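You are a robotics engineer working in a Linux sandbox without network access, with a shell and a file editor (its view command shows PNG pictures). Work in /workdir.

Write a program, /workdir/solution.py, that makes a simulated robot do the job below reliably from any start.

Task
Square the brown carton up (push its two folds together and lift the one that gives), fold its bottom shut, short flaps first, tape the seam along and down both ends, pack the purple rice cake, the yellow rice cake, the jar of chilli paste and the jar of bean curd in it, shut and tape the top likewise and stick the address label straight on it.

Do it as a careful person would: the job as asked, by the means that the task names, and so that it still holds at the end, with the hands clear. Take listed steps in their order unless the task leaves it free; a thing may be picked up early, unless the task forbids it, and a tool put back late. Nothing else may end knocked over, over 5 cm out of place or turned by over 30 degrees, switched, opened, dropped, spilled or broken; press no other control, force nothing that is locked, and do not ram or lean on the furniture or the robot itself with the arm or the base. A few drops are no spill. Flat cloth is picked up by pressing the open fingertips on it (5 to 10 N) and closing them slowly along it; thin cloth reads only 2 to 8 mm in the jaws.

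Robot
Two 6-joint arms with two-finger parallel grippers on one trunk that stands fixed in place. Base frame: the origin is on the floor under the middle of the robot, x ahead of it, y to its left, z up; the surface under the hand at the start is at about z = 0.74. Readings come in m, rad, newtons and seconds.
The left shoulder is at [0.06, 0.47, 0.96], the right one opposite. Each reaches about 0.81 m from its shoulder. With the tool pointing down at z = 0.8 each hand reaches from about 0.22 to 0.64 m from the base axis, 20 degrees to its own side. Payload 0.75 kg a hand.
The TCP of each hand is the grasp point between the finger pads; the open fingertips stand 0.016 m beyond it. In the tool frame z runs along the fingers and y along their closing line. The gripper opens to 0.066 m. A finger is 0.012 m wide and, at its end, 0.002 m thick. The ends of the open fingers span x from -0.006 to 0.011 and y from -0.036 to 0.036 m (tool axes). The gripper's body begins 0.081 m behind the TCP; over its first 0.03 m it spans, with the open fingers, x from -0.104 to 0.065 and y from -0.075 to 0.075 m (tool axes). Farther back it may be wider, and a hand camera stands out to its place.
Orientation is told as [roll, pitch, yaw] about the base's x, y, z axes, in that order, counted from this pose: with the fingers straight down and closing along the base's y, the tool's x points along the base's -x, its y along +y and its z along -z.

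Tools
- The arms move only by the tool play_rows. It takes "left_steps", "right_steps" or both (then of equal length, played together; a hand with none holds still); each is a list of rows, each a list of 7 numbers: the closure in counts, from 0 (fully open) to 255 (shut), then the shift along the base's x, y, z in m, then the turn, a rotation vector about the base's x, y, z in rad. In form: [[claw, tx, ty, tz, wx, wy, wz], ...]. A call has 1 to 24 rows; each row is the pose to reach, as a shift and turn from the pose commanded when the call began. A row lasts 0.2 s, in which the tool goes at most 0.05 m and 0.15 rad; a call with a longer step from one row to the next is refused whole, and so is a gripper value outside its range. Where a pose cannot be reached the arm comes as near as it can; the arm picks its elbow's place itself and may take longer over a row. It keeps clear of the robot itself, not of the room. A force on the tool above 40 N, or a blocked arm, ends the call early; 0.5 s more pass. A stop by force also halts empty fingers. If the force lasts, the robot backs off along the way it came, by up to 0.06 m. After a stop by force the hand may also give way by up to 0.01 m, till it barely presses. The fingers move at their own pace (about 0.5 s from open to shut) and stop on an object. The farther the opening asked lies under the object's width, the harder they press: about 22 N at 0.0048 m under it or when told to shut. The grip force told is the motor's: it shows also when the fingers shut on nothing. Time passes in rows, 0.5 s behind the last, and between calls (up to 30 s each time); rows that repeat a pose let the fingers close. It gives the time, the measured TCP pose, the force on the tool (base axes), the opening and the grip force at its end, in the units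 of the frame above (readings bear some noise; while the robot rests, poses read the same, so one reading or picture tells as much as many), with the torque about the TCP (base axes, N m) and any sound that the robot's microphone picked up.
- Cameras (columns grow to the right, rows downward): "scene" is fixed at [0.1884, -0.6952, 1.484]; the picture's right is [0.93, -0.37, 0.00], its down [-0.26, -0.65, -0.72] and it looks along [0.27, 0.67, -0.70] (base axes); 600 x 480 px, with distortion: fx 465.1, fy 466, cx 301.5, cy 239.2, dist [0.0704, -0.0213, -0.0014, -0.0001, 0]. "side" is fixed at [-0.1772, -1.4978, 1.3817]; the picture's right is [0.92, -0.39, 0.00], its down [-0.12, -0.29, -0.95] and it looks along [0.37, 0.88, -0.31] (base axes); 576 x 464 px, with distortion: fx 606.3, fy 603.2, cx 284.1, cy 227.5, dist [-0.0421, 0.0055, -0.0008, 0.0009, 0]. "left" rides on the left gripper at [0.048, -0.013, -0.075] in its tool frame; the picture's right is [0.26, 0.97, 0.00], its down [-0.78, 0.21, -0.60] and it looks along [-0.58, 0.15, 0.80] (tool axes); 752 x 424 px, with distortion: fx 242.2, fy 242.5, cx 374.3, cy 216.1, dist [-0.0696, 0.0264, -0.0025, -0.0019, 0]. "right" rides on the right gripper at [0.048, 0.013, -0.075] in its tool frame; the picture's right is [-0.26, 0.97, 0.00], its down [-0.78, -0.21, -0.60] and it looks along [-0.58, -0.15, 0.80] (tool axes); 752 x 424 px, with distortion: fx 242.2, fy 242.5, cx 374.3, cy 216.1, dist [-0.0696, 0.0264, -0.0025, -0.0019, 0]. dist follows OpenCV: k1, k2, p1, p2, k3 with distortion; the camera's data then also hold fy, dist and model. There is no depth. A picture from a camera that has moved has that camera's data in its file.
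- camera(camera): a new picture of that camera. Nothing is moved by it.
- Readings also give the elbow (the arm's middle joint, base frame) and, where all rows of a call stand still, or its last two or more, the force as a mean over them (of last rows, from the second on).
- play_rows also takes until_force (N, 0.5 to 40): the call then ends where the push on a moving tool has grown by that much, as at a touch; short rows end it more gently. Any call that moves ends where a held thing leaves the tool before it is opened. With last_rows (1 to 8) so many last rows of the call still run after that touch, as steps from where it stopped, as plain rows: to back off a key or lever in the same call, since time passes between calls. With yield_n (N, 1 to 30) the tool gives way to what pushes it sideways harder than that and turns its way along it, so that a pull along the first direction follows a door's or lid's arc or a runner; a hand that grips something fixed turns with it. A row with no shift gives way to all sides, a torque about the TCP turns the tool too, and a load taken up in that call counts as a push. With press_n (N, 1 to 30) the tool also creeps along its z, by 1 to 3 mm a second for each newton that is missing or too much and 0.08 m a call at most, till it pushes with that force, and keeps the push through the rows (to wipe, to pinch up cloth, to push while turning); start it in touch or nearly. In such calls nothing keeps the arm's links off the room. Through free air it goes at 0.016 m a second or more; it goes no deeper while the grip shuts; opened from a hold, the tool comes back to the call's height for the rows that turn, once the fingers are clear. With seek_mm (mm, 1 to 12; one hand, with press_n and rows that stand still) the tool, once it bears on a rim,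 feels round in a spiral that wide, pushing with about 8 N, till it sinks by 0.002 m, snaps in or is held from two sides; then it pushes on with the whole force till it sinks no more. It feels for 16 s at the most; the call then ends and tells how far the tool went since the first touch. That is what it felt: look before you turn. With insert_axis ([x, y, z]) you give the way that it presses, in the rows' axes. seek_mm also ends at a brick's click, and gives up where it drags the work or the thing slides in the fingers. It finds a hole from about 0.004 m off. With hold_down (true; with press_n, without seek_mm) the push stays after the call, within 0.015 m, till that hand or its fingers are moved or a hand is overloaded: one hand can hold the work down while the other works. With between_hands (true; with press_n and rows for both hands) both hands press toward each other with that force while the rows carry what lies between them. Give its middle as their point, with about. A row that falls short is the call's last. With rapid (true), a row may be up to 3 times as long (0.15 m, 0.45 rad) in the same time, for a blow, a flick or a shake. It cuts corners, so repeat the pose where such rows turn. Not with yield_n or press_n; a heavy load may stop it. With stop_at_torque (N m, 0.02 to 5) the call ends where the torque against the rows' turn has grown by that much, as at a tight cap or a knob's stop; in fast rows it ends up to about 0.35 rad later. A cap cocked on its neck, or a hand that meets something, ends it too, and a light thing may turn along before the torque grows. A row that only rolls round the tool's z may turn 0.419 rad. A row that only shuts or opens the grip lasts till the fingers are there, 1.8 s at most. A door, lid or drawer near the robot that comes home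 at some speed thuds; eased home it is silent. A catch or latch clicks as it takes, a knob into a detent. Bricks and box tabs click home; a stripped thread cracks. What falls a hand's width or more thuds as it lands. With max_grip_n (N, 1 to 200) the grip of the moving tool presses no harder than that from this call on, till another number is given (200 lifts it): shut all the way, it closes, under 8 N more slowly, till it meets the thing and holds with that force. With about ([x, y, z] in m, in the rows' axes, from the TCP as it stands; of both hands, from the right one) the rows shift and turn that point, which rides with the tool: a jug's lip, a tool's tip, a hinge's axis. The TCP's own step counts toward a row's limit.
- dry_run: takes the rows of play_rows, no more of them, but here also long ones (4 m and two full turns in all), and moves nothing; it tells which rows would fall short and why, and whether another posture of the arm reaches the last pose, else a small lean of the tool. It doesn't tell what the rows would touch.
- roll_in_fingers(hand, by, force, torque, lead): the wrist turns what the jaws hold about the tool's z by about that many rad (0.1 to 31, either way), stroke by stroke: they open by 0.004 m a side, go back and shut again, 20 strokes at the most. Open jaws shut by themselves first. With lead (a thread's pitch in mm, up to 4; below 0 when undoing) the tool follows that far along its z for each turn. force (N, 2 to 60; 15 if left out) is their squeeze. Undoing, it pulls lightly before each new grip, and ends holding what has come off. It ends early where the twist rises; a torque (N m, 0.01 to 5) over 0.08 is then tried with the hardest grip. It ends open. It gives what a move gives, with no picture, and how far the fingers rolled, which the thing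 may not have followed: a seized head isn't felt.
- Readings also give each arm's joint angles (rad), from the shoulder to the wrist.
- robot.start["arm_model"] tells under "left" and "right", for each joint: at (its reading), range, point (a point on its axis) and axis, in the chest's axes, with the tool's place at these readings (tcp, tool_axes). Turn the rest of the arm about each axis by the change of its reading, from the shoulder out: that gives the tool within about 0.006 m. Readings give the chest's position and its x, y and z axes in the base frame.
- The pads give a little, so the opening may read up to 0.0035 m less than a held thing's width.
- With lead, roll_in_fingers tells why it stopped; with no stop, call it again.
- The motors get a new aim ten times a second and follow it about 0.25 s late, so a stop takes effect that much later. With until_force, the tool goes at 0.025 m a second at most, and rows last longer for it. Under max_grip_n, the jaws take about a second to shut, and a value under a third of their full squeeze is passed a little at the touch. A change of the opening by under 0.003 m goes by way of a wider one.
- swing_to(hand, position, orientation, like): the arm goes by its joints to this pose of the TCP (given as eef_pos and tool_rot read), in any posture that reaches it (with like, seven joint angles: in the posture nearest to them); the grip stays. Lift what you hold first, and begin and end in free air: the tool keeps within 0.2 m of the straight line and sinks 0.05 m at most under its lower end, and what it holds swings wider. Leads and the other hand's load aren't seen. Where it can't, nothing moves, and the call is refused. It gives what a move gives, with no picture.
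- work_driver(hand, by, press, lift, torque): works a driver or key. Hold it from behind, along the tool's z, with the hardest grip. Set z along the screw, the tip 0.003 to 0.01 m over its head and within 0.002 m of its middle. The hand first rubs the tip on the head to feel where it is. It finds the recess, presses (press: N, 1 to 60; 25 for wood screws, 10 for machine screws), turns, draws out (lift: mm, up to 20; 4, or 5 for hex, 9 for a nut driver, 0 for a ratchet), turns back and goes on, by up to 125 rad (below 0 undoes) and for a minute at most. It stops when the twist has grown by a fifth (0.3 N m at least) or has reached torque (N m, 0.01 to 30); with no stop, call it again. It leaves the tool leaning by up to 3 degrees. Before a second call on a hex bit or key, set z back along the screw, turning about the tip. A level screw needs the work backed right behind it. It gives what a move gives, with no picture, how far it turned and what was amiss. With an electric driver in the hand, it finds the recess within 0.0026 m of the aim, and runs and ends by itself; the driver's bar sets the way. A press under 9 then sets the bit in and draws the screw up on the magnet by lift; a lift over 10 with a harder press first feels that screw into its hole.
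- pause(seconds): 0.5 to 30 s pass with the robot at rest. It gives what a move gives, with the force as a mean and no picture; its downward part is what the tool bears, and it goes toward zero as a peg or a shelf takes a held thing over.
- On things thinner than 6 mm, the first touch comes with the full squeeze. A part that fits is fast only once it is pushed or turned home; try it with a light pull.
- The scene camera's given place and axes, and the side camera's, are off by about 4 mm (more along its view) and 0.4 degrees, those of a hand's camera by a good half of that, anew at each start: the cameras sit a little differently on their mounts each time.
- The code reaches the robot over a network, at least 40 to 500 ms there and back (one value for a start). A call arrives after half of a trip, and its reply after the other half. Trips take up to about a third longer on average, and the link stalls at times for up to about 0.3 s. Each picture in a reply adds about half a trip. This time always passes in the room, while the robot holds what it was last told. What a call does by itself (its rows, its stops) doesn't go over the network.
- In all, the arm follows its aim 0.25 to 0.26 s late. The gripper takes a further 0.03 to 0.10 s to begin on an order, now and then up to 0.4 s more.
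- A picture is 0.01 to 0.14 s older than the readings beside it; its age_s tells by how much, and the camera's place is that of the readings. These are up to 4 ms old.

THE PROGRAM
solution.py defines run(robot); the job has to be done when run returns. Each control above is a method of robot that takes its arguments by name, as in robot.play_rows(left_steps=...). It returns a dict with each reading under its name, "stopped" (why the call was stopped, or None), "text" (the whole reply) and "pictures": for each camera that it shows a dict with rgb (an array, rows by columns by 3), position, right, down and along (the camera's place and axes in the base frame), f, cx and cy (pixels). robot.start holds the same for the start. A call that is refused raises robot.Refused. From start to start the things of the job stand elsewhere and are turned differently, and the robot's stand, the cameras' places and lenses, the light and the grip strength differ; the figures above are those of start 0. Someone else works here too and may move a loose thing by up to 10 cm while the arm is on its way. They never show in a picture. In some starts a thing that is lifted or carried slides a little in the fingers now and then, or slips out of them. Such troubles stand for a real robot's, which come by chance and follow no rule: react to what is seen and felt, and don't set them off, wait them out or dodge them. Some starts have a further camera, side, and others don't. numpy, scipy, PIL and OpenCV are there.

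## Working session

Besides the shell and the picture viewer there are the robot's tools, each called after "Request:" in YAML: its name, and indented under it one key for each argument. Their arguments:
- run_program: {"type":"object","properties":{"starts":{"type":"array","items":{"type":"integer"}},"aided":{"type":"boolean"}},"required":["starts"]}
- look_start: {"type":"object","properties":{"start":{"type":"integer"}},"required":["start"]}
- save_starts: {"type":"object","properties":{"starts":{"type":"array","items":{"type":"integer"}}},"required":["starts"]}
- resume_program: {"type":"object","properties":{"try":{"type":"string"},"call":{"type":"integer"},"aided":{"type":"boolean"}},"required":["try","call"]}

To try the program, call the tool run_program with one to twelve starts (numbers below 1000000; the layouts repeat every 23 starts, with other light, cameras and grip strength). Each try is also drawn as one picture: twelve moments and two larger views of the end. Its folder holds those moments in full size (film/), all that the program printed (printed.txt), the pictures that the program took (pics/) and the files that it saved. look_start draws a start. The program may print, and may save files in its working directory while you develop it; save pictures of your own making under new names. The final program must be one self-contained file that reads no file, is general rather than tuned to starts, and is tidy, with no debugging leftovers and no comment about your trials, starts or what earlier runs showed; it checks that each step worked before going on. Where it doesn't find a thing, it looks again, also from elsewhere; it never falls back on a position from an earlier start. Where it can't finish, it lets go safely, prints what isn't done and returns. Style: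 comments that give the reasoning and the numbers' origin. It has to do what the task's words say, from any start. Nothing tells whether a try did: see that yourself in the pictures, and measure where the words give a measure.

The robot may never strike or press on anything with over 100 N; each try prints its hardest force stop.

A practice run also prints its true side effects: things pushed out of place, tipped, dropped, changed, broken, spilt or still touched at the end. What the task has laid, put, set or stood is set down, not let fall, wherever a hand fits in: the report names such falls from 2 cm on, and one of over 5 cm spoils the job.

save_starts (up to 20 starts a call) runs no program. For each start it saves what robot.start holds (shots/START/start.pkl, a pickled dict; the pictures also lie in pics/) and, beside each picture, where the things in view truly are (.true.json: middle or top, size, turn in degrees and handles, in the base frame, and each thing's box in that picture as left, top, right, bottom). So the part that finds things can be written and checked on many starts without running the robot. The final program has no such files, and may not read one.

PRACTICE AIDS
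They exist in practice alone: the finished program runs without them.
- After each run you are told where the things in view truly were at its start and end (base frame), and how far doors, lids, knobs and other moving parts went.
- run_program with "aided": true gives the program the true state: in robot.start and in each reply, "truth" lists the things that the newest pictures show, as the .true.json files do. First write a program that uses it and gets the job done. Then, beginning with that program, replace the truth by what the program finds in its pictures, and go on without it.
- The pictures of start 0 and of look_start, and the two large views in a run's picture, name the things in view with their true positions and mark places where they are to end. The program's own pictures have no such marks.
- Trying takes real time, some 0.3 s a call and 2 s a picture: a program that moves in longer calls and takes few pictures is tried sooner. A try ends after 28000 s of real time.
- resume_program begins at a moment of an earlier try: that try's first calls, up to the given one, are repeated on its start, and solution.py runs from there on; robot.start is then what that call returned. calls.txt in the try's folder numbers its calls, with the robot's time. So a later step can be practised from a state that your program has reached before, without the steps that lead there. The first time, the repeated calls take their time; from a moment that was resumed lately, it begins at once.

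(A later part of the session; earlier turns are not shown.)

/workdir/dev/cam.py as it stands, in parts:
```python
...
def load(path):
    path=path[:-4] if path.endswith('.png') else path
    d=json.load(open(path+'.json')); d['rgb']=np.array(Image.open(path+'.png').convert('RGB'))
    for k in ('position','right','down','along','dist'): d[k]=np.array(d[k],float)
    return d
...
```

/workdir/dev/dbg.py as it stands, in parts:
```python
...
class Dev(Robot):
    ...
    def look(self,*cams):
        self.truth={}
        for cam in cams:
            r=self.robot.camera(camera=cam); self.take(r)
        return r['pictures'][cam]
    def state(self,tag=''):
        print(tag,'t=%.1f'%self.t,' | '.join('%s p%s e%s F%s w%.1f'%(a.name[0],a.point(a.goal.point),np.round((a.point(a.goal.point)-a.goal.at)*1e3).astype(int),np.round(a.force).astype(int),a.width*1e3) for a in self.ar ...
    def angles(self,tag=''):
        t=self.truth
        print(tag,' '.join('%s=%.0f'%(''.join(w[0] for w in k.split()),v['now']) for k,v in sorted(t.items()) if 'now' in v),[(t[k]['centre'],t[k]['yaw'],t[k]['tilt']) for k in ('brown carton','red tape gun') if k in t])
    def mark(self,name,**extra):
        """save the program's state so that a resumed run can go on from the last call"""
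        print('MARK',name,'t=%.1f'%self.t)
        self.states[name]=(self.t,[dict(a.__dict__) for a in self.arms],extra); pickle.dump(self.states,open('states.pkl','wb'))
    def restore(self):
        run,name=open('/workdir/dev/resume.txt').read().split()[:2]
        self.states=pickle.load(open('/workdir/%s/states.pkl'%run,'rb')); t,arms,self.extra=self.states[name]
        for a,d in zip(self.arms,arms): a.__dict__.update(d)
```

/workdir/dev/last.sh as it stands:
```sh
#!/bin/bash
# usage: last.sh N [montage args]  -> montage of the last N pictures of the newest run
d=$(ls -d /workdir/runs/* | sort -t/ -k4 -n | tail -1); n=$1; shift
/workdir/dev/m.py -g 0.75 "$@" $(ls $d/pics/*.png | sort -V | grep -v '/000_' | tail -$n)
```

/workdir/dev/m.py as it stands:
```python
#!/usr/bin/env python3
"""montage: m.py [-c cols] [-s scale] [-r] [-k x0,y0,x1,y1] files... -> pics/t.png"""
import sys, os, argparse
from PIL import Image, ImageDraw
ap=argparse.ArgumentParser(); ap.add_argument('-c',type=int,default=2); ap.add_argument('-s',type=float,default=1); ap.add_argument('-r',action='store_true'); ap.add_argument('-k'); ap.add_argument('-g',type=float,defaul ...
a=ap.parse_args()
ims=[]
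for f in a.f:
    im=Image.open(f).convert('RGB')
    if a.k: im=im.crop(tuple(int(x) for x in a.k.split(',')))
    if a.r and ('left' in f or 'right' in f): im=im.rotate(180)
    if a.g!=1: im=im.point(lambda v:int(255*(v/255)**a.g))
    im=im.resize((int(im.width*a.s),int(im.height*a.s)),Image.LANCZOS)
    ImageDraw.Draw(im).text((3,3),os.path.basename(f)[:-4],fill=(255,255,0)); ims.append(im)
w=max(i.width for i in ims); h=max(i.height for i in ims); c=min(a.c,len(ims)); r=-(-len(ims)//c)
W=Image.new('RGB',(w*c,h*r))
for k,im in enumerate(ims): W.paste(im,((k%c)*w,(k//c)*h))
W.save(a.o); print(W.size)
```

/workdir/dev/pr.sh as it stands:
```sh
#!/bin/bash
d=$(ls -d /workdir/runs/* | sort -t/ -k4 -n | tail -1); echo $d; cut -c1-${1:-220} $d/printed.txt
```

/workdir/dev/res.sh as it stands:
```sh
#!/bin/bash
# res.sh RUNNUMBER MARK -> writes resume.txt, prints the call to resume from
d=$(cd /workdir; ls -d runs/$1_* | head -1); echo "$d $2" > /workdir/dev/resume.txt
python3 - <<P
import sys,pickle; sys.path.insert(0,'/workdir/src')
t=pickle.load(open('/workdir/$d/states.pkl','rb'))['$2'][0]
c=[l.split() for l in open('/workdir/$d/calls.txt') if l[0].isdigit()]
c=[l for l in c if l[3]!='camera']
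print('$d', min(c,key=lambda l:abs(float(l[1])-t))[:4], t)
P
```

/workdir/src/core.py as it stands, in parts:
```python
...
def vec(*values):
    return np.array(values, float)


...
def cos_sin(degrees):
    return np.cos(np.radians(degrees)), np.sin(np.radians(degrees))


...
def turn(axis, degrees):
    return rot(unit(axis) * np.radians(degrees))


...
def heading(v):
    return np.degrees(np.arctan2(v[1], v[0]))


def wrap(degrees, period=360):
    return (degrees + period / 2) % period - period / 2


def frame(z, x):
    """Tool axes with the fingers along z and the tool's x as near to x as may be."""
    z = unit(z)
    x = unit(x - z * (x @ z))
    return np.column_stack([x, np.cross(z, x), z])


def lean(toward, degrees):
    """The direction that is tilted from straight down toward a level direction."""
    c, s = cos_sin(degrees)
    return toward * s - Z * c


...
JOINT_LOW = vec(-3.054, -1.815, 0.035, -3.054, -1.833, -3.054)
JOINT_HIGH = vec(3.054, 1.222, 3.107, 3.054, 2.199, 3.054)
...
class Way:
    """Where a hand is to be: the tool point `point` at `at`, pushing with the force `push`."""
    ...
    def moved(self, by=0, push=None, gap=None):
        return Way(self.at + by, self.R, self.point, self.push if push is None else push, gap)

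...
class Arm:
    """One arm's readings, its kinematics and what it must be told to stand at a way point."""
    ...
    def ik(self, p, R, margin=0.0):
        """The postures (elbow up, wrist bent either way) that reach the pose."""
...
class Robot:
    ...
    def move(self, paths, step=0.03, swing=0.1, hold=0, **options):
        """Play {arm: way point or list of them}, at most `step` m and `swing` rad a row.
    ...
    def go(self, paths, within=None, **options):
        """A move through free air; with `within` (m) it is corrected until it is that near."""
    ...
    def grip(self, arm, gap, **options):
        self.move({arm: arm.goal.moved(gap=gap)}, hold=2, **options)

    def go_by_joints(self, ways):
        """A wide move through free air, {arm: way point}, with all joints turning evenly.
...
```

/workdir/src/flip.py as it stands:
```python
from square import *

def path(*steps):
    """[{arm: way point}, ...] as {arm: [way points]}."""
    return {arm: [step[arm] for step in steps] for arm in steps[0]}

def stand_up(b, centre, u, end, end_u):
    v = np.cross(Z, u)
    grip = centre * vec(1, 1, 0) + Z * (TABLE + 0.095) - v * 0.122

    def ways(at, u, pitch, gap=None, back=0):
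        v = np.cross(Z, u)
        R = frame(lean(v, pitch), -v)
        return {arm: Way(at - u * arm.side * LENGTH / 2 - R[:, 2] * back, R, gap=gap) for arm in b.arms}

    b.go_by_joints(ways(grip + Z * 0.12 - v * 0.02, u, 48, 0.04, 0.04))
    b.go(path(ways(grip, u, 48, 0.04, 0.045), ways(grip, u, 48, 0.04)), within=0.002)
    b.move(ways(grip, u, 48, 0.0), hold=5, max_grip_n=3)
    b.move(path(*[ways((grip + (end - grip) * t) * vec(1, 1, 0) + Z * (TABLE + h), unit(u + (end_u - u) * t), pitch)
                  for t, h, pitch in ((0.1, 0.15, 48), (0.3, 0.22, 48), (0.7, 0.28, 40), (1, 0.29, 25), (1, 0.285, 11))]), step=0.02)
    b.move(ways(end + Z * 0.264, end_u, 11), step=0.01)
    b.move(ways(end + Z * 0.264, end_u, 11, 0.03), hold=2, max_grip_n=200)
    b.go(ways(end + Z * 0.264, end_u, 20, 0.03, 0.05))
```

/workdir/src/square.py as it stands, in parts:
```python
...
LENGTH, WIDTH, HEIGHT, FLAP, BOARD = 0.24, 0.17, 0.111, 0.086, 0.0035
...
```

Request:
resume_program:
  try: "023_start16"
  call: 49
  aided: true

```text
start 16: the program ran to its end; ended at 144 s after 50 calls; force stops 0; side effects: pc carton back bottom is still touched; pc carton front bottom is still touched; picture: runs/038_start16/film.png
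truly, at the start (base frame, m): brown carton middle [0.41, -0.015, 0.742], turned -90.0 degrees; purple rice cake middle [0.335, 0.185, 0.758], turned -87.0 degrees; brown carton inside top [0.36, -0.015, 0.828], turned -90.0 degrees; yellow rice cake middle [0.302, 0.298, 0.758], turned -35.0 degrees; jar of chilli paste middle [0.42, 0.278, 0.769], turned 174.0 degrees; jar of bean curd middle [0.616, 0.156, 0.769], turned 180.0 degrees; address label middle [0.515, 0.285, 0.815], turned -90.0 degrees; brown carton left bottom flap middle [0.315, 0.02, 0.749], turned to 0.0 degrees (shut 90.0, open 0.0); brown carton front bottom flap middle [0.311, -0.015, 0.742], turned to 0.0 degrees (shut 90.0, open 0.0); brown carton left wall middle [0.41, 0.02, 0.749], turned to 2.0 degrees (shut 90.0, open 0.0); brown carton back bottom flap middle [0.311, -0.185, 0.752], turned to 0.0 degrees (shut 90.0, open 0.0); brown carton back wall middle [0.41, -0.185, 0.752], turned to 178.0 degrees (shut 90.0, open 0.0); brown carton left top flap middle [0.505, 0.02, 0.749], turned to 0.0 degrees (shut 90.0, open 0.0); brown carton front top flap middle [0.509, -0.015, 0.742], turned to 0.0 degrees (shut 90.0, open 0.0); brown carton right bottom flap middle [0.315, -0.22, 0.745], turned to -0.0 degrees (shut 90.0, open 0.0); brown carton right wall middle [0.41, -0.22, 0.745], turned to 2.0 degrees (shut 90.0, open 0.0)
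truly, at the end (base frame, m): brown carton middle [0.268, -0.042, 0.881], turned -110.0 degrees; purple rice cake middle [0.335, 0.185, 0.758], turned -87.0 degrees; brown carton inside top [0.349, -0.072, 0.931], turned -110.0 degrees; yellow rice cake middle [0.302, 0.298, 0.758], turned -35.0 degrees; jar of chilli paste middle [0.42, 0.278, 0.769], turned 174.0 degrees; jar of bean curd middle [0.616, 0.156, 0.769], turned 180.0 degrees; address label middle [0.515, 0.285, 0.815], turned -90.0 degrees; brown carton back bottom flap middle [0.418, -0.093, 0.977], turned to 20.8 degrees (shut 90.0, open 0.0); brown carton left bottom flap middle [0.379, 0.003, 0.933], turned to 90.0 degrees (shut 90.0, open 0.0); brown carton front bottom flap middle [0.309, -0.057, 0.937], turned to 90.3 degrees (shut 90.0, open 0.0); brown carton back wall middle [0.432, -0.099, 0.881], turned to 88.7 degrees (shut 90.0, open 0.0); brown carton left wall middle [0.393, 0.044, 0.881], turned to 91.3 degrees (shut 90.0, open 0.0); brown carton right bottom flap middle [0.322, -0.144, 0.932], turned to 91.9 degrees (shut 90.0, open 0.0); brown carton right wall middle [0.308, -0.185, 0.881], turned to 91.3 degrees (shut 90.0, open 0.0); brown carton left top flap middle [0.393, 0.044, 0.786], turned to 0.0 degrees (shut 90.0, open 0.0); brown carton front top flap middle [0.271, -0.043, 0.783], turned to 4.1 degrees (shut 90.0, open 0.0)
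truly, parts that move: brown carton left bottom flap turns from 90 (shut) to 0 (open) degrees: 0 at the start, -0.7 to 156.3 on the way, 90 at the end; brown carton front bottom flap turns from 90 (shut) to 0 (open) degrees: 0 at the start, -0.8 to 90.3 on the way, 90.3 at the end; brown carton left wall turns from 90 (shut) to 0 (open) degrees: 2 at the start, 2 to 92.1 on the way, 91.3 at the end; brown carton back bottom flap turns from 90 (shut) to 0 (open) degrees: 0 at the start, -1.5 to 24.7 on the way, 20.8 at the end; brown carton back wall turns from 90 (shut) to 0 (open) degrees: 178 at the start, 87.9 to 178 on the way, 88.7 at the end; brown carton left top flap turns from 90 (shut) to 0 (open) degrees: 0 at the start, 0 to 0 on the way, 0 at the end; brown carton front top flap turns from 90 (shut) to 0 (open) degrees: 0 at the start, 0 to 6.3 on the way, 4.1 at the end; brown carton right bottom flap turns from 90 (shut) to 0 (open) degrees: -0 at the start, -1.3 to 158.6 on the way, 91.9 at the end
 1 -4] F[ 2 -4  1] w10.2 | r p[ 0.389 -0.146  0.962] e[ 3 -2 -3] F[2 2 0] w10.2
('fold', 170) t124 bbf=-1 bw=92 fbf=-1 lbf=156 ltf=0 lw=88 rbf=159 rtf=0 rw=88 [([0.3, -0.071, 0.881], -89.0, 90)]
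    t=124.5 l p[0.378 0.022 0.873] e[ -8 -10   0] F[  4 -16   0] w10.4 | r p[ 0.384 -0.172  0.876] e[-2 10  2] F[ 2 13  3] w10.2
back t128 bbf=-1 bw=92 fbf=-1 lbf=93 ltf=0 lw=88 rbf=94 rtf=0 rw=88 [([0.3, -0.073, 0.881], -89.0, 90)]
    t=127.6 l p[ 0.386 -0.005  0.961] e[ 0  1 -4] F[ 3 -3  0] w10.2 | r p[ 0.389 -0.145  0.964] e[ 3 -1 -1] F[3 2 0] w10.2
MARK shorts t=127.6
ready t133 bbf=1 btf=1 bw=92 fbf=-1 ftf=2 lbf=88 lw=88 rbf=92 rw=88 [([0.298, -0.072, 0.881], -89.0, 90)]
    t=132.7 l p[ 0.269 -0.044  0.995] e[-1  0 -1] F[ 1 -2  1] w0.1 | r p[ 0.498 -0.098  0.996] e[-2  1  0] F[-1 -1  0] w0.0
('fold', 15) t135 bbf=8 btf=1 bw=88 fbf=10 ftf=1 lbf=88 lw=92 rbf=92 rw=92 [([0.296, -0.066, 0.881], -101.0, 90)]
    t=135.0 l p[ 0.3   -0.046  1.001] e[-8 -3  1] F[-5  5  1] w0.1 | r p[ 0.472 -0.104  0.996] e[10 -4 -4] F[6 0 2] w0.0
('fold', 30) t137 bbf=15 btf=1 bw=88 fbf=16 ftf=1 lbf=88 lw=92 rbf=92 rw=92 [([0.296, -0.065, 0.881], -103.0, 90)]
    t=136.6 l p[ 0.312 -0.048  0.999] e[-13  -6   5] F[-6  5  4] w0.1 | r p[ 0.459 -0.107  0.995] e[15 -6  1] F[8 0 4] w0.0
('fold', 45) t138 bbf=23 btf=-1 bw=88 fbf=26 ftf=2 lbf=88 lw=92 rbf=92 rw=92 [([0.293, -0.063, 0.881], -105.0, 90)]
    t=138.1 l p[ 0.322 -0.051  0.992] e[-18  -9   8] F[-7  4  5] w0.1 | r p[ 0.446 -0.106  0.992] e[16 -6  8] F[9 2 5] w0.0
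('fold', 60) t140 bbf=25 btf=-3 bw=89 fbf=48 ftf=6 lbf=88 lw=91 rbf=92 rw=91 [([0.286, -0.061, 0.881], -105.0, 90)]
    t=139.6 l p[ 0.333 -0.053  0.979] e[-19 -11   7] F[-6  2  5] w0.1 | r p[ 0.44  -0.109  0.985] e[22 -8 13] F[10 -1  8] w0.0
('fold', 75) t141 bbf=19 btf=-3 bw=88 fbf=72 ftf=5 lbf=88 lw=92 rbf=92 rw=92 [([0.269, -0.048, 0.881], -110.0, 90)]
    t=141.1 l p[ 0.345 -0.051  0.961] e[-15  -9   5] F[-4  0  4] w0.1 | r p[ 0.429 -0.11   0.967] e[19 -9 11] F[ 7 -1  6] w0.0
('fold', 90) t143 bbf=21 btf=-3 bw=88 fbf=85 lbf=89 ltf=0 lw=92 rbf=92 rw=92 [([0.267, -0.044, 0.881], -110.0, 90)]
    t=142.6 l p[ 0.351 -0.05   0.944] e[-13  -8   4] F[-3  0  5] w0.1 | r p[ 0.427 -0.106  0.967] e[21 -5 27] F[ 2 -9 28] w0.0
pressed t144 bbf=21 bw=89 fbf=90 ftf=4 lbf=90 ltf=0 lw=91 rbf=92 rw=91 [([0.268, -0.042, 0.881], -110.0, 90)]
    t=143.5 l p[ 0.354 -0.047  0.936] e[-11  -5  -3] F[-2 -3  5] w0.1 | r p[ 0.427 -0.106  0.967] e[21 -5 27] F[ 0 -8 32] w0.0
MARK longs t=143.5
```

```bash
cd /workdir; dev/pr.sh | head -12; dev/last.sh 6 -c 3 -k 100,40,500,440 -s 1.1
```

```text
/workdir/runs/038_start16
top [ 0.386 -0.075  0.936]
MARK upside t=104.4
ready t111 bbf=0 bw=92 fbf=0 lbf=-1 ltf=0 lw=88 rbf=-0 rtf=0 rw=88 [([0.301, -0.075, 0.881], -90.0, 90)]
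    t=111.0 l p[0.386 0.068 0.987] e[0 0 0] F[-1  1  0] w10.2 | r p[ 0.387 -0.219  0.988] e[1 0 0] F[ 1  0 -2] w10.2
('fold', 150) t115 bbf=-2 bw=92 fbf=-1 lbf=143 ltf=0 lw=88 rbf=151 rtf=0 rw=88 [([0.304, -0.068, 0.881], -90.0, 90)]
    t=115.1 l p[0.386 0.013 0.885] e[0 1 3] F[-3  1  1] w10.2 | r p[ 0.388 -0.164  0.882] e[ 2 -2  0] F[-2  0  2] w10.2
held t115 bbf=-2 bw=92 fbf=-1 lbf=143 ltf=0 lw=88 rbf=151 rtf=0 rw=88 [([0.304, -0.068, 0.881], -90.0, 90)]
    t=115.1 l p[0.386 0.013 0.885] e[0 1 3] F[-3  1  1] w10.2 | r p[ 0.388 -0.164  0.882] e[ 2 -2  0] F[-2  0  2] w10.2
back t122 bbf=-2 bw=92 fbf=-1 lbf=83 ltf=0 lw=88 rbf=88 rtf=0 rw=88 [([0.304, -0.068, 0.881], -90.0, 90)]
    t=121.5 l p[ 0.387 -0.004  0.961] e[ 1  1 -4] F[ 2 -4  1] w10.2 | r p[ 0.389 -0.146  0.962] e[ 3 -2 -3] F[2 2 0] w10.2
('fold', 170) t124 bbf=-1 bw=92 fbf=-1 lbf=156 ltf=0 lw=88 rbf=159 rtf=0 rw=88 [([0.3, -0.071, 0.881], -89.0, 90)]
(1320, 880)
```

View /workdir/pics/t.png

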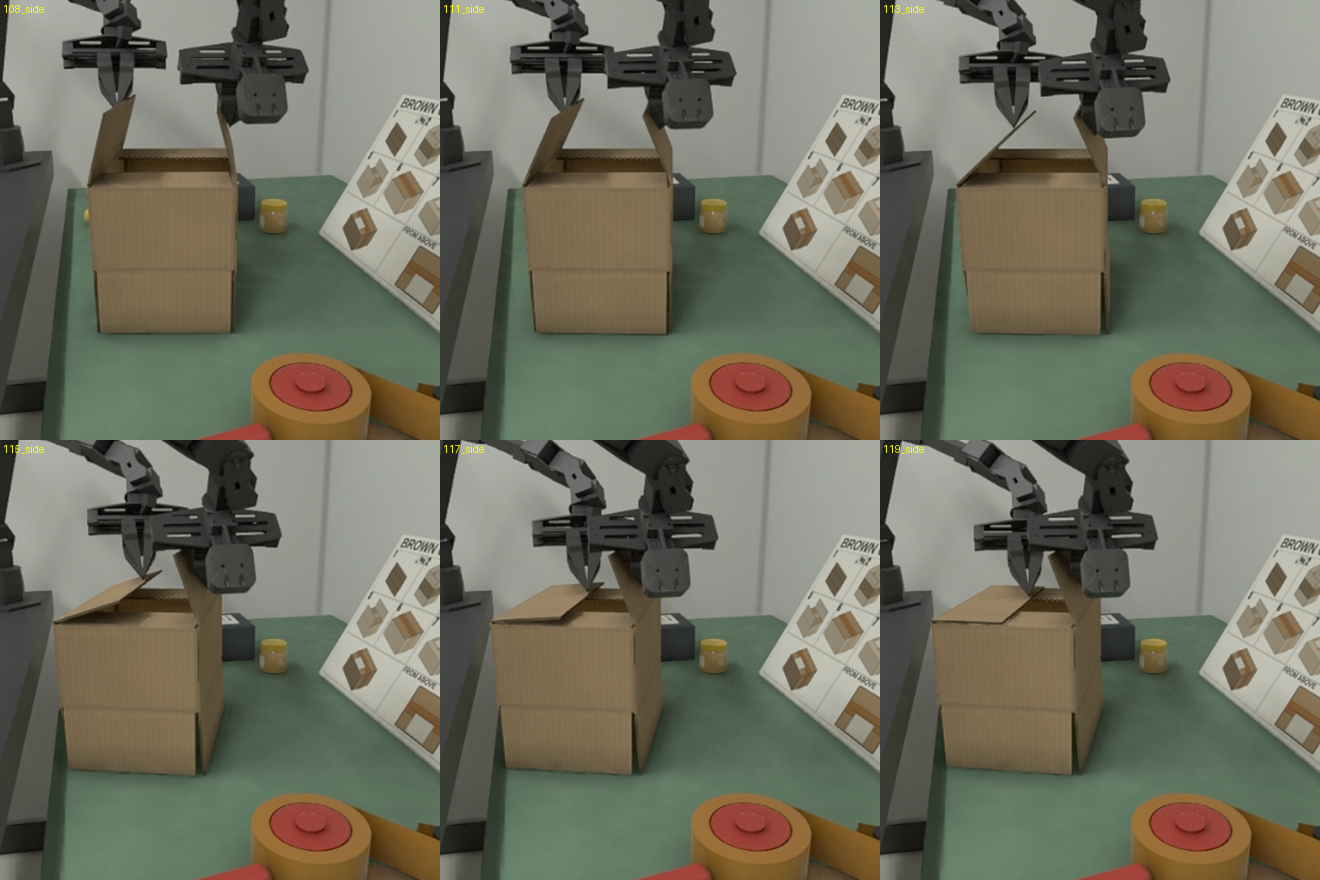

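```bash
cd /workdir
cat > solution.py <<'E'
import sys; sys.path.insert(0,'/workdir/dev')
from dbg import *
from flip import *
def run(robot):
    b=Dev(robot); L,Rr=b.arms
    b.look('side'); c=b.truth['brown carton']; u=turn(Z,c['yaw'])@X; v=np.cross(Z,u)
    top=vec(*c['centre'])+v*WIDTH/2+Z*0.0555; print('top',top)
    def rep(tag):
        b.look('side'); b.angles('%s t%.0f'%(tag,b.t))
    def short(a,ang,r=0.06,F=0):
        i=u*a.side; c,s=cos_sin(ang); n=Z*s-i*c
        return Way(top-Z*0.004-i*LENGTH/2+(i*s+Z*c)*r+n*0.003, frame(lean(i,np.interp(ang,[60,150],[32,3])),i), vec(np.interp(ang,[60,120],[0.008,-0.006]),0,0.016),-n*F,gap=0.01)
    b.go_by_joints({a:short(a,-25).moved(Z*0.06-u*a.side*0.02,gap=0.01) for a in b.arms})
    b.go({a:short(a,-20) for a in b.arms},within=0.002)
    s=-10
    for e,hold in ((120,0),(120,25),(120,0),(135,0),(150,0)):
        b.move({a:[short(a,t,F=3) for t in np.arange(s,e+1,5)] for a in b.arms},step=0.02)
        if hold: robot.pause(seconds=hold)
        rep(('fold',e,hold)); s=60
        b.move({a:[short(a,t) for t in np.arange(e,49,-10)] for a in b.arms},step=0.02); rep('back')
    b.mark('shorts',top=top,u=u)
    c=b.truth['brown carton']; u=turn(Z,c['yaw'])@X; v=np.cross(Z,u)
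    top=vec(*c['centre'])+v*WIDTH/2+Z*0.0555
    def long(a,x,h,H=0,V=0):
        i=v*a.side
        return Way(top-u*a.side*0.006+i*(x-WIDTH/2-0.004)+Z*(h+0.002), frame(lean(u*a.side,44),Z), vec(0.0,0,0.016),i*H-Z*V,gap=0.0)
    b.go({a:[a.goal.moved(Z*0.085-u*a.side*0.02), long(a,-0.025,0.11), long(a,-0.025,0.057)] for a in b.arms},within=0.002); rep('ready')
    for x,h,H,V in ((-0.005,0.057,0,0),(0.015,0.057,5,1),(0.035,0.057,5,1.5),(0.05,0.055,4,2),(0.064,0.037,2.5,4),(0.072,0.018,1.2,5),(0.074,0.0,0,6)):
        if not b.move({a:long(a,x,h,H,V) for a in b.arms},step=0.01): return
        rep(('fold',x)); b.state('   ')
        if abs(L.force[0])>15: return
    b.mark('longs',top=top,u=u)
E
dev/res.sh 038 upside
```

```text
runs/038_start16 ['64', '104.4', 's', 'play_rows'] 104.4
```

Request:
resume_program:
  try: "038_start16"
  call: 64
  aided: true

```text
start 16: the program ran to its end; ended at 180 s after 38 calls; force stops 0; side effects: pc carton back bottom is still touched; pc carton front bottom is still touched; picture: runs/039_start16/film.png
truly, at the start (base frame, m): brown carton middle [0.41, -0.015, 0.742], turned -90.0 degrees; purple rice cake middle [0.335, 0.185, 0.758], turned -87.0 degrees; brown carton inside top [0.36, -0.015, 0.828], turned -90.0 degrees; yellow rice cake middle [0.302, 0.298, 0.758], turned -35.0 degrees; jar of chilli paste middle [0.42, 0.278, 0.769], turned 174.0 degrees; jar of bean curd middle [0.616, 0.156, 0.769], turned 180.0 degrees; address label middle [0.515, 0.285, 0.815], turned -90.0 degrees; brown carton left bottom flap middle [0.315, 0.02, 0.749], turned to 0.0 degrees (shut 90.0, open 0.0); brown carton front bottom flap middle [0.311, -0.015, 0.742], turned to 0.0 degrees (shut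 90.0, open 0.0); brown carton left wall middle [0.41, 0.02, 0.749], turned to 2.0 degrees (shut 90.0, open 0.0); brown carton back bottom flap middle [0.311, -0.185, 0.752], turned to 0.0 degrees (shut 90.0, open 0.0); brown carton back wall middle [0.41, -0.185, 0.752], turned to 178.0 degrees (shut 90.0, open 0.0); brown carton left top flap middle [0.505, 0.02, 0.749], turned to 0.0 degrees (shut 90.0, open 0.0); brown carton front top flap middle [0.509, -0.015, 0.742], turned to 0.0 degrees (shut 90.0, open 0.0); brown carton right bottom flap middle [0.315, -0.22, 0.745], turned to -0.0 degrees (shut 90.0, open 0.0); brown carton right wall middle [0.41, -0.22, 0.745], turned to 2.0 degrees (shut 90.0, open 0.0)
truly, at the end (base frame, m): brown carton middle [0.303, -0.056, 0.881], turned -108.0 degrees; purple rice cake middle [0.335, 0.185, 0.758], turned -87.0 degrees; brown carton inside top [0.386, -0.083, 0.931], turned -108.0 degrees; yellow rice cake middle [0.302, 0.298, 0.758], turned -35.0 degrees; jar of chilli paste middle [0.42, 0.278, 0.769], turned 174.0 degrees; jar of bean curd middle [0.616, 0.156, 0.769], turned 180.0 degrees; address label middle [0.515, 0.285, 0.815], turned -90.0 degrees; brown carton back bottom flap middle [0.459, -0.106, 0.979], turned to 14.2 degrees (shut 90.0, open 0.0); brown carton front bottom flap middle [0.317, -0.06, 0.978], turned to 18.8 degrees (shut 90.0, open 0.0); brown carton back wall middle [0.469, -0.109, 0.881], turned to 89.7 degrees (shut 90.0, open 0.0); brown carton left bottom flap middle [0.411, -0.007, 0.94], turned to 80.8 degrees (shut 90.0, open 0.0); brown carton right bottom flap middle [0.361, -0.157, 0.938], turned to 83.8 degrees (shut 90.0, open 0.0); brown carton left wall middle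 [0.424, 0.033, 0.881], turned to 90.3 degrees (shut 90.0, open 0.0); brown carton right wall middle [0.348, -0.198, 0.881], turned to 90.3 degrees (shut 90.0, open 0.0); brown carton back top flap middle [0.468, -0.109, 0.783], turned to 0.6 degrees (shut 90.0, open 0.0); brown carton front top flap middle [0.304, -0.056, 0.783], turned to 0.7 degrees (shut 90.0, open 0.0)
truly, parts that move: brown carton left bottom flap turns from 90 (shut) to 0 (open) degrees: 0 at the start, -0.7 to 144 on the way, 80.8 at the end; brown carton front bottom flap turns from 90 (shut) to 0 (open) degrees: 0 at the start, -0.3 to 18.8 on the way, 18.8 at the end; brown carton left wall turns from 90 (shut) to 0 (open) degrees: 2 at the start, 2 to 91.2 on the way, 90.3 at the end; brown carton back bottom flap turns from 90 (shut) to 0 (open) degrees: 0 at the start, -1 to 14.2 on the way, 14.2 at the end; brown carton back wall turns from 90 (shut) to 0 (open) degrees: 178 at the start, 88.8 to 178 on the way, 89.7 at the end; brown carton left top flap turns from 90 (shut) to 0 (open) degrees: 0 at the start, 0 to 0 on the way, 0 at the end; brown carton front top flap turns from 90 (shut) to 0 (open) degrees: 0 at the start, 0 to 0.8 on the way, 0.7 at the end; brown carton right bottom flap turns from 90 (shut) to 0 (open) degrees: -0 at the start, -1.3 to 151.7 on the way, 83.8 at the end
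top [ 0.386 -0.075  0.936]
('fold', 120, 0) t118 bbf=-1 bw=92 fbf=-0 lbf=116 ltf=0 lw=88 rbf=122 rtf=0 rw=88 [([0.304, -0.07, 0.881], -90.0, 90)]
back t120 bbf=-1 bw=92 fbf=-0 lbf=60 ltf=0 lw=88 rbf=63 rtf=0 rw=88 [([0.299, -0.071, 0.881], -90.0, 90)]
('fold', 120, 25) t123 bbf=-1 bw=92 fbf=-0 lbf=118 ltf=0 lw=88 rbf=121 rtf=0 rw=88 [([0.3, -0.07, 0.881], -90.0, 90)]
back t151 bbf=-1 bw=92 fbf=-0 lbf=71 ltf=0 lw=88 rbf=73 rtf=0 rw=88 [([0.298, -0.071, 0.881], -90.0, 90)]
('fold', 120, 0) t154 bbf=-1 bw=92 fbf=-0 lbf=116 ltf=0 lw=88 rbf=123 rtf=0 rw=88 [([0.3, -0.07, 0.881], -90.0, 90)]
back t157 bbf=-1 bw=92 fbf=-0 lbf=71 ltf=0 lw=88 rbf=73 rtf=0 rw=88 [([0.296, -0.071, 0.881], -89.0, 90)]
('fold', 135, 0) t161 bbf=-1 bw=92 fbf=-0 lbf=130 ltf=0 lw=88 rbf=136 rtf=0 rw=88 [([0.3, -0.069, 0.881], -89.0, 90)]
back t163 bbf=-1 bw=92 fbf=-0 lbf=74 ltf=0 lw=88 rbf=77 rtf=0 rw=88 [([0.299, -0.069, 0.881], -89.0, 90)]
('fold', 150, 0) t168 bbf=-1 bw=92 fbf=-0 lbf=144 ltf=0 lw=88 rbf=152 rtf=0 rw=88 [([0.3, -0.068, 0.881], -89.0, 90)]
back t171 bbf=-1 bw=92 fbf=-0 lbf=80 ltf=0 lw=88 rbf=84 rtf=0 rw=88 [([0.3, -0.069, 0.881], -89.0, 90)]
MARK shorts t=170.7
ready t176 bbf=2 btf=1 bw=92 fbf=1 ftf=1 lbf=80 lw=88 rbf=84 rw=88 [([0.299, -0.069, 0.881], -89.0, 90)]
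('fold', -0.005) t178 bbf=6 btf=1 bw=89 fbf=7 ftf=1 lbf=80 lw=91 rbf=84 rw=91 [([0.297, -0.068, 0.881], -95.0, 90)]
    t=177.6 l p[ 0.283 -0.064  0.993] e[-8 -1 -3] F[-5  4  1] w0.0 | r p[ 0.485 -0.076  0.995] e[ 6 -4 -1] F[7 1 2] w0.0
('fold', 0.015) t179 bbf=12 btf=1 bw=90 fbf=18 ftf=1 lbf=80 lw=90 rbf=84 rw=90 [([0.302, -0.052, 0.881], -104.0, 90)]
    t=178.9 l p[ 0.314 -0.056  0.989] e[ 3  7 -6] F[-11  11   0] w0.0 | r p[ 0.473 -0.085  0.993] e[ 14 -13  -2] F[11 -5  3] w0.0
('fold', 0.035) t180 bbf=14 btf=1 bw=90 fbf=19 ftf=1 lbf=81 lw=90 rbf=84 rw=90 [([0.303, -0.056, 0.881], -108.0, 90)]
    t=180.2 l p[ 0.317 -0.061  0.989] e[-14   1  -7] F[-16  13   3] w0.0 | r p[ 0.468 -0.099  0.992] e[ 29 -26  -3] F[17 -8  3] w0.0
```

```bash
cd /workdir; dev/pr.sh | head -13
```

```text
/workdir/runs/039_start16
top [ 0.386 -0.075  0.936]
('fold', 120, 0) t118 bbf=-1 bw=92 fbf=-0 lbf=116 ltf=0 lw=88 rbf=122 rtf=0 rw=88 [([0.304, -0.07, 0.881], -90.0, 90)]
back t120 bbf=-1 bw=92 fbf=-0 lbf=60 ltf=0 lw=88 rbf=63 rtf=0 rw=88 [([0.299, -0.071, 0.881], -90.0, 90)]
('fold', 120, 25) t123 bbf=-1 bw=92 fbf=-0 lbf=118 ltf=0 lw=88 rbf=121 rtf=0 rw=88 [([0.3, -0.07, 0.881], -90.0, 90)]
back t151 bbf=-1 bw=92 fbf=-0 lbf=71 ltf=0 lw=88 rbf=73 rtf=0 rw=88 [([0.298, -0.071, 0.881], -90.0, 90)]
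('fold', 120, 0) t154 bbf=-1 bw=92 fbf=-0 lbf=116 ltf=0 lw=88 rbf=123 rtf=0 rw=88 [([0.3, -0.07, 0.881], -90.0, 90)]
back t157 bbf=-1 bw=92 fbf=-0 lbf=71 ltf=0 lw=88 rbf=73 rtf=0 rw=88 [([0.296, -0.071, 0.881], -89.0, 90)]
('fold', 135, 0) t161 bbf=-1 bw=92 fbf=-0 lbf=130 ltf=0 lw=88 rbf=136 rtf=0 rw=88 [([0.3, -0.069, 0.881], -89.0, 90)]
back t163 bbf=-1 bw=92 fbf=-0 lbf=74 ltf=0 lw=88 rbf=77 rtf=0 rw=88 [([0.299, -0.069, 0.881], -89.0, 90)]
('fold', 150, 0) t168 bbf=-1 bw=92 fbf=-0 lbf=144 ltf=0 lw=88 rbf=152 rtf=0 rw=88 [([0.3, -0.068, 0.881], -89.0, 90)]
back t171 bbf=-1 bw=92 fbf=-0 lbf=80 ltf=0 lw=88 rbf=84 rtf=0 rw=88 [([0.3, -0.069, 0.881], -89.0, 90)]
MARK shorts t=170.7
```

```bash
cd /workdir
cat > src/tape.py <<'E'
from square import *

# The gun's frame: x from the handle to the roller, y toward the blade, z up as it lies; origin in the middle of its outline.
ROLLER, ROLLER_RADIUS = vec(0.1415, -0.0505, 0), 0.012

def gun_grip(tilt=35, along=-0.05):
    """The TCP and the tool's axes in the gun's frame."""
    return vec(along, -0.0175, 0), frame(lean(X, tilt), -X)

def gun_way(grip, at, d, psi, push=(0, 0, 0)):
    c, s = cos_sin(psi)
    x, y = -(d * s + Z * c), Z * s - d * c
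    G = np.column_stack([x, y, np.cross(x, y)])
    p, R = grip
    return Way(at, G @ R, R.T @ (ROLLER - p), push)
E
python3 - <<'E'
import sys,pickle; sys.path.insert(0,'/workdir/dev')
from dbg import *
from tape import *
s=pickle.load(open('shots/16/start.pkl','rb')); a=Arm('right',s)
body=np.array([[x,y,z] for x,y in ((0.065,0.02),(0.065,-0.02),(-0.104,0.02),(-0.104,-0.02),(0,0.075),(0,-0.075)) for z in (-0.081,-0.111)]+[[0,0,-0.2]])
for phi in (35,15):
 for cx,cy in ((0.40,-0.10),(0.44,-0.10),(0.40,-0.18)):
  for yaw in (0,-20,-40):
    out=[]
    for zt in (0.937,0.855):
        d=-turn(Z,yaw)@X; top=vec(cx,cy,zt); g=gun_grip(phi)
        pts=[(-0.136,-0.05,-15),(-0.136,0,-10),(-0.124,0.012,0),(0,0.012,20),(0.124,0.012,45),(0.136,0,55),(0.136,-0.065,55),(0.136,-0.065,38)]
        best=None
        for br in (0,1):
            qs=[];clear=1
            for x,z,psi in pts:
                w=gun_way(g,top+d*x+Z*z,d,psi); q=a.ik(w.p,w.R,-9)
                if not q: qs=None;break
                qs.append(q[br]); P=w.p+body@w.R.T
                clear=min(clear,np.maximum(P[:,0]-0.2,P[:,2]-0.88).min())
            if qs is None: break
            qs=np.unwrap(np.array(qs),axis=0); m=np.minimum(qs-JOINT_LOW,JOINT_HIGH-qs).min()
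            if best is None or m>best[0]: best=(m,br,qs,clear)
        out.append('none' if best is None else 'm%3.0f br%d slab%.3f q3[%4.0f %4.0f] q4[%4.0f %4.0f] q5[%4.0f %4.0f]'%(np.degrees(best[0]),best[1],best[3],*np.degrees([f(best[2][:,j]) for j in (3,4,5) for f in (np.min,np.max)])))
    print(phi,cx,cy,yaw,' | '.join(out))
E
```

```text
35 0.4 -0.1 0 none | none
35 0.4 -0.1 -20 m-65 br0 slab0.090 q3[ -90   53] q4[  30   74] q5[ 122  240] | m-86 br0 slab0.008 q3[-101   58] q4[  16   64] q5[ 108  261]
35 0.4 -0.1 -40 m-57 br0 slab0.090 q3[ -77   55] q4[  36   73] q5[ 123  232] | m-72 br0 slab0.008 q3[ -81   67] q4[  24   69] q5[ 106  247]
35 0.44 -0.1 0 none | none
35 0.44 -0.1 -20 none | m-87 br0 slab0.008 q3[-107   55] q4[  19   70] q5[ 112  262]
35 0.44 -0.1 -40 m-54 br0 slab0.090 q3[ -78   53] q4[  34   68] q5[ 126  229] | m-70 br0 slab0.008 q3[ -84   63] q4[  21   65] q5[ 111  245]
35 0.4 -0.18 0 none | none
35 0.4 -0.18 -20 m-70 br0 slab0.090 q3[ -91   55] q4[  35   78] q5[ 113  245] | m-91 br0 slab0.008 q3[-104   59] q4[  22   70] q5[  98  266]
35 0.4 -0.18 -40 m-63 br0 slab0.090 q3[ -80   58] q4[  32   71] q5[ 115  238] | m-81 br0 slab0.008 q3[ -85   66] q4[  18   69] q5[ 100  256]
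15 0.4 -0.1 0 none | m-12 br0 slab-0.015 q3[  75  187] q4[  33   77] q5[ -60  109]
15 0.4 -0.1 -20 m-72 br0 slab0.067 q3[  76  247] q4[  22   59] q5[-106  103] | m-55 br0 slab-0.015 q3[  85  230] q4[  27   60] q5[ -86   87]
15 0.4 -0.1 -40 m-87 br0 slab0.067 q3[-103   96] q4[  10   57] q5[  85  262] | m-80 br0 slab-0.015 q3[ 104  255] q4[  20   61] q5[-107   71]
15 0.44 -0.1 0 none | none
15 0.44 -0.1 -20 m-62 br0 slab0.067 q3[  73  237] q4[  23   62] q5[-101  110] | m-46 br0 slab-0.011 q3[  81  221] q4[  29   60] q5[ -82   94]
15 0.44 -0.1 -40 m-88 br0 slab0.067 q3[-107   91] q4[   5   53] q5[  90  263] | m-76 br0 slab-0.011 q3[  99  251] q4[  17   57] q5[-106   77]
15 0.4 -0.18 0 m -3 br0 slab0.067 q3[  74  178] q4[  11   86] q5[ -54  113] | m -4 br0 slab-0.015 q3[  76  179] q4[  34   82] q5[ -56   98]
15 0.4 -0.18 -20 m-74 br0 slab0.067 q3[  77  249] q4[  27   68] q5[-108   98] | m-54 br0 slab-0.015 q3[  83  229] q4[  37   67] q5[ -83   84]
15 0.4 -0.18 -40 m-89 br0 slab0.067 q3[  82  264] q4[   0   60] q5[-116   92] | m-76 br0 slab-0.015 q3[  96  251] q4[  18   65] q5[ -98   72]
```

```bash
cd /workdir; cat > dev/stroke.py <<'E'
import sys,pickle; sys.path.insert(0,'/workdir/dev')
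from dbg import *
from tape import *
s=pickle.load(open('/workdir/shots/16/start.pkl','rb')); a=Arm('right',s)
body=np.array([[x,y,z] for x,y in ((0.065,0.02),(0.065,-0.02),(-0.104,0.02),(-0.104,-0.02),(0,0.075),(0,-0.075)) for z in (-0.081,-0.111)]+[[0,0,-0.2]])
def ev(phi,cx,cy,yaw,zt,p0=-5,p1=52,along=-0.05,flip=False):
    d=-turn(Z,yaw)@X; top=vec(cx,cy,zt); g=gun_grip(phi,along)
    if flip: g=(g[0],g[1]@turn(Z,180))
    pts=[(-0.136,-0.05,p0),(-0.136,0,p0),(-0.124,0.012,p0)]+[(x,0.012,p0+(45-p0)*(x+.124)/.248) for x in np.linspace(-0.1,0.124,8)]+[(0.136,0,p1),(0.136,-0.065,p1),(0.136,-0.065,38)]
    best=(-999,)
    qq=[];clear=1;reach=0
    for x,z,psi in pts:
        w=gun_way(g,top+d*x+Z*z,d,psi); q=a.ik(w.p,w.R,-9)
        if not q: return best
        qq.append(q); P=w.p+body@w.R.T; clear=min(clear,np.maximum(P[:,0]-0.2,P[:,2]-0.88).min())
    for br in (0,1):
        qs=np.unwrap(np.array(qq)[:,br],axis=0); m=np.degrees(np.minimum(qs-JOINT_LOW,JOINT_HIGH-qs).min())
        if m>best[0]: best=(m,br,np.degrees(qs).round(),clear)
    return best
if __name__=='__main__':
  for flip in (False,True):
   for phi in ((-20,0,20,35,50) if not flip else (0,15,30)):
    for cx,cy in ((0.38,-0.10),(0.38,-0.22)):
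        print(flip,phi,cx,cy,' '.join('%d:%s'%(yaw,'/'.join('%.0f'%r[0] if r[0]>-30 else '-' for r in [ev(phi,cx,cy,yaw,zt,flip=flip) for zt in (0.937,0.855)])) for yaw in range(-120,61,15)))
E
python3 dev/stroke.py
```

```text
False -20 0.38 -0.1 -120:-/- -105:-/- -90:2/-8 -75:19/11 -60:-/- -45:-/- -30:-12/-12 -15:11/11 0:24/16 15:8/0 30:-/- 45:-/- 60:-/-
False -20 0.38 -0.22 -120:5/-4 -105:18/10 -90:17/16 -75:-/- -60:-/- -45:-29/-26 -30:-7/-7 -15:14/12 0:11/10 15:10/11 30:-6/-3 45:-/- 60:-/-
False 0 0.38 -0.1 -120:-/- -105:-/- -90:-/- -75:13/6 -60:-/- -45:-/- -30:-/- -15:-25/-20 0:16/13 15:-/5 30:-/- 45:-/- 60:-/-
False 0 0.38 -0.22 -120:-/- -105:6/0 -90:21/14 -75:-/- -60:-/- -45:-/- -30:-/- -15:-24/-16 0:4/2 15:11/9 30:-/- 45:-/- 60:-/-
False 20 0.38 -0.1 -120:-/- -105:-/- -90:-/- -75:-/- -60:-/- -45:-/- -30:-/- -15:-/- 0:-/- 15:-/- 30:-/- 45:-/- 60:-/-
False 20 0.38 -0.22 -120:-/- -105:-/- -90:-/7 -75:-/- -60:-/- -45:-/- -30:-/- -15:-/- 0:-/- 15:-/-1 30:-/- 45:-/- 60:-/-
False 35 0.38 -0.1 -120:-/- -105:-/- -90:-/- -75:-/- -60:-/- -45:-/- -30:-/- -15:-/- 0:-/- 15:-/- 30:-/- 45:-/- 60:-/-
False 35 0.38 -0.22 -120:-/- -105:-/- -90:-/- -75:-/- -60:-/- -45:-/- -30:-/- -15:-/- 0:-/- 15:-/-4 30:-/- 45:-/- 60:-/-
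False 50 0.38 -0.1 -120:-/- -105:-/- -90:-/- -75:-/- -60:-/- -45:-/- -30:-/- -15:-/- 0:-/- 15:-/- 30:-/- 45:-/- 60:-/-
False 50 0.38 -0.22 -120:-/- -105:-/- -90:-/- -75:-/- -60:-/- -45:-/- -30:-/- -15:-/- 0:-/- 15:-/- 30:-/- 45:-/- 60:-/-
True 0 0.38 -0.1 -120:-/- -105:-/- -90:-/- -75:13/6 -60:31/22 -45:44/33 -30:50/38 -15:36/31 0:23/21 15:-/5 30:-/- 45:-/- 60:-/-
True 0 0.38 -0.22 -120:-/- -105:6/0 -90:21/14 -75:27/21 -60:38/31 -45:40/31 -30:27/24 -15:13/11 0:4/2 15:-3/5 30:-/- 45:-/- 60:-/-
True 15 0.38 -0.1 -120:-/- -105:-/- -90:-/- -75:-/- -60:26/19 -45:42/33 -30:52/45 -15:42/37 0:25/21 15:-/- 30:-/- 45:-/- 60:-/-
True 15 0.38 -0.22 -120:-/- -105:-/- -90:17/11 -75:34/26 -60:46/34 -45:48/37 -30:-/29 -15:19/13 0:7/-2 15:2/1 30:-/- 45:-/- 60:-/-
True 30 0.38 -0.1 -120:-/- -105:-/- -90:-/- -75:-/- -60:-/10 -45:37/30 -30:54/44 -15:43/40 0:-/25 15:-/- 30:-/- 45:-/- 60:-/-
True 30 0.38 -0.22 -120:-/- -105:-/- -90:-/- -75:27/21 -60:43/35 -45:54/46 -30:45/37 -15:29/21 0:14/-13 15:-/-4 30:-/- 45:-/- 60:-/-
```

```bash
cd /workdir
cat > src/fold.py <<'E'
from flip import *

def turn_carton(b, top, u, end, end_u):
    right = b.right
    def way(t, up=0.0, gap=None):
        a = turn(Z, wrap(heading(end_u) - heading(u)) * t) @ u
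        return Way(top + (end - top) * t + a * 0.03 - np.cross(Z, a) * WIDTH / 2 + Z * (FLAP - 0.022 + up), frame(lean(-a, 0), a), gap=gap)
    b.go_by_joints({right: way(0, 0.06, 0.04)})
    b.go({right: way(0)}, within=0.002)
    b.grip(right, 0.0)
    b.move({right: [way(t) for t in np.linspace(0, 1, 9)]}, step=0.02)
    b.grip(right, 0.04)
    b.go({right: way(1, 0.06)})

def fold_long(b, top, u, rep):
    v = np.cross(Z, u)
    def way(arm, x, h, H=0, V=0):
        i = -v * arm.side
        return Way(top + i * (x - WIDTH / 2 - 0.002) + Z * (h + 0.002), frame(lean(i, 40), Z), vec(0.008, 0, 0.016), i * H - Z * V, gap=0.06)
    b.go_by_joints({arm: way(arm, -0.03, 0.12) for arm in b.arms})
    b.go({arm: way(arm, -0.02, 0.065) for arm in b.arms}, within=0.002); rep('ready')
    for step in ((0, 0.065, 1, 0), (0.018, 0.063, 4, 1), (0.033, 0.057, 4, 1.5), (0.047, 0.047, 3, 2.5), (0.058, 0.033, 2, 3.5), (0.064, 0.017, 1, 4), (0.066, 0.0, 0, 6)):
        if not b.move({arm: way(arm, *step) for arm in b.arms}, step=0.01): return
        rep(step); b.state('   ')
        if np.linalg.norm(b.left.force) > 20: return
E
cat > solution.py <<'E'
import sys; sys.path.insert(0,'/workdir/dev')
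from dbg import *
from fold import *
def run(robot):
    b=Dev(robot); L,Rr=b.arms
    def where():
        b.look('side'); c=b.truth['brown carton']; u=turn(Z,c['yaw'])@X
        return vec(*c['centre'])+np.cross(Z,u)*WIDTH/2+Z*0.0555,u
    def rep(tag):
        b.look('side'); b.angles('%s t%.0f'%(tag,b.t))
    top,u=where()
    b.go({a:a.goal.moved(Z*0.085-u*a.side*0.03) for a in b.arms})
    b.go_by_joints({L:Way(vec(0.36,0.2,1.05),frame(lean(-Y,40),Z))})
    turn_carton(b,top,u,vec(0.38,-0.09,top[2]),turn(Z,-27)@X); rep('turned'); b.mark('turned')
    top,u=where(); print(top)
    fold_long(b,top,u,rep)
    b.mark('longs')
E
dev/res.sh 038 shorts
```

```text
runs/038_start16 ['79', '127.6', 's', 'play_rows'] 127.6
```

Request:
resume_program:
  try: "038_start16"
  call: 79
  aided: true

```text
start 16: the program crashed; ended at 148 s after 13 calls; force stops 0; side effects: none; picture: runs/040_start16/film.png
truly, at the start (base frame, m): brown carton middle [0.41, -0.015, 0.742], turned -90.0 degrees; purple rice cake middle [0.335, 0.185, 0.758], turned -87.0 degrees; brown carton inside top [0.36, -0.015, 0.828], turned -90.0 degrees; yellow rice cake middle [0.302, 0.298, 0.758], turned -35.0 degrees; jar of chilli paste middle [0.42, 0.278, 0.769], turned 174.0 degrees; jar of bean curd middle [0.616, 0.156, 0.769], turned 180.0 degrees; address label middle [0.515, 0.285, 0.815], turned -90.0 degrees; brown carton left bottom flap middle [0.315, 0.02, 0.749], turned to 0.0 degrees (shut 90.0, open 0.0); brown carton front bottom flap middle [0.311, -0.015, 0.742], turned to 0.0 degrees (shut 90.0, open 0.0); brown carton left wall middle [0.41, 0.02, 0.749], turned to 2.0 degrees (shut 90.0, open 0.0); brown carton back bottom flap middle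 [0.311, -0.185, 0.752], turned to 0.0 degrees (shut 90.0, open 0.0); brown carton back wall middle [0.41, -0.185, 0.752], turned to 178.0 degrees (shut 90.0, open 0.0); brown carton left top flap middle [0.505, 0.02, 0.749], turned to 0.0 degrees (shut 90.0, open 0.0); brown carton front top flap middle [0.509, -0.015, 0.742], turned to 0.0 degrees (shut 90.0, open 0.0); brown carton right bottom flap middle [0.315, -0.22, 0.745], turned to -0.0 degrees (shut 90.0, open 0.0); brown carton right wall middle [0.41, -0.22, 0.745], turned to 2.0 degrees (shut 90.0, open 0.0)
truly, at the end (base frame, m): brown carton middle [0.346, -0.169, 0.881], turned -29.0 degrees; purple rice cake middle [0.335, 0.185, 0.758], turned -87.0 degrees; brown carton inside top [0.388, -0.093, 0.931], turned -29.0 degrees; yellow rice cake middle [0.302, 0.298, 0.758], turned -35.0 degrees; jar of chilli paste middle [0.42, 0.278, 0.769], turned 174.0 degrees; jar of bean curd middle [0.616, 0.156, 0.769], turned 180.0 degrees; address label middle [0.515, 0.285, 0.815], turned -90.0 degrees; brown carton front bottom flap middle [0.346, -0.168, 0.98], turned to 0.6 degrees (shut 90.0, open 0.0); brown carton right bottom flap middle [0.46, -0.131, 0.932], turned to 92.2 degrees (shut 90.0, open 0.0); brown carton left bottom flap middle [0.321, -0.057, 0.934], turned to 89.3 degrees (shut 90.0, open 0.0); brown carton back bottom flap middle [0.436, -0.019, 0.98], turned to -1.3 degrees (shut 90.0, open 0.0); brown carton right wall middle [0.497, -0.154, 0.881], turned to 87.7 degrees (shut 90.0, open 0.0); brown carton left wall middle [0.284, -0.035, 0.881], turned to 87.7 degrees (shut 90.0, open 0.0); brown carton back wall middle [0.436, -0.02, 0.881], turned to 92.3 degrees (shut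 90.0, open 0.0); brown carton front top flap middle [0.346, -0.168, 0.783], turned to 0.7 degrees (shut 90.0, open 0.0); brown carton right top flap middle [0.497, -0.154, 0.787], turned to 0.0 degrees (shut 90.0, open 0.0)
truly, parts that move: brown carton left bottom flap turns from 90 (shut) to 0 (open) degrees: 0 at the start, -0.7 to 156.3 on the way, 89.3 at the end; brown carton front bottom flap turns from 90 (shut) to 0 (open) degrees: 0 at the start, -1.6 to 0.6 on the way, 0.6 at the end; brown carton left wall turns from 90 (shut) to 0 (open) degrees: 2 at the start, 2 to 88.5 on the way, 87.7 at the end; brown carton back bottom flap turns from 90 (shut) to 0 (open) degrees: 0 at the start, -1.5 to 0 on the way, -1.3 at the end; brown carton back wall turns from 90 (shut) to 0 (open) degrees: 178 at the start, 91.5 to 178 on the way, 92.3 at the end; brown carton left top flap turns from 90 (shut) to 0 (open) degrees: 0 at the start, 0 to 0 on the way, 0 at the end; brown carton front top flap turns from 90 (shut) to 0 (open) degrees: 0 at the start, 0 to 1.7 on the way, 0.7 at the end; brown carton right bottom flap turns from 90 (shut) to 0 (open) degrees: -0 at the start, -0 to 158.6 on the way, 92.2 at the end
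turned t148 bbf=-1 bw=92 fbf=1 ftf=1 lbf=89 lw=88 rbf=92 rtf=0 rw=88 [([0.346, -0.169, 0.881], -29.0, 90)]
MARK turned t=147.6
[ 0.387 -0.095  0.936]
Traceback (most recent call last):
  File "solution.py", line 16, in run
    fold_long(b,top,u,rep)
    ~~~~~~~~~^^^^^^^^^^^^^
  File "/workdir/src/fold.py", line 20, in fold_long
    b.go_by_joints({arm: way(arm, -0.03, 0.12) for arm in b.arms})
    ~~~~~~~~~~~~~~^^^^^^^^^^^^^^^^^^^^^^^^^^^^^^^^^^^^^^^^^^^^^^^^
  File "/workdir/src/core.py", line 296, in go_by_joints
    raise Failed("a hand cannot reach its place")
core.Failed: a hand cannot reach its place
```

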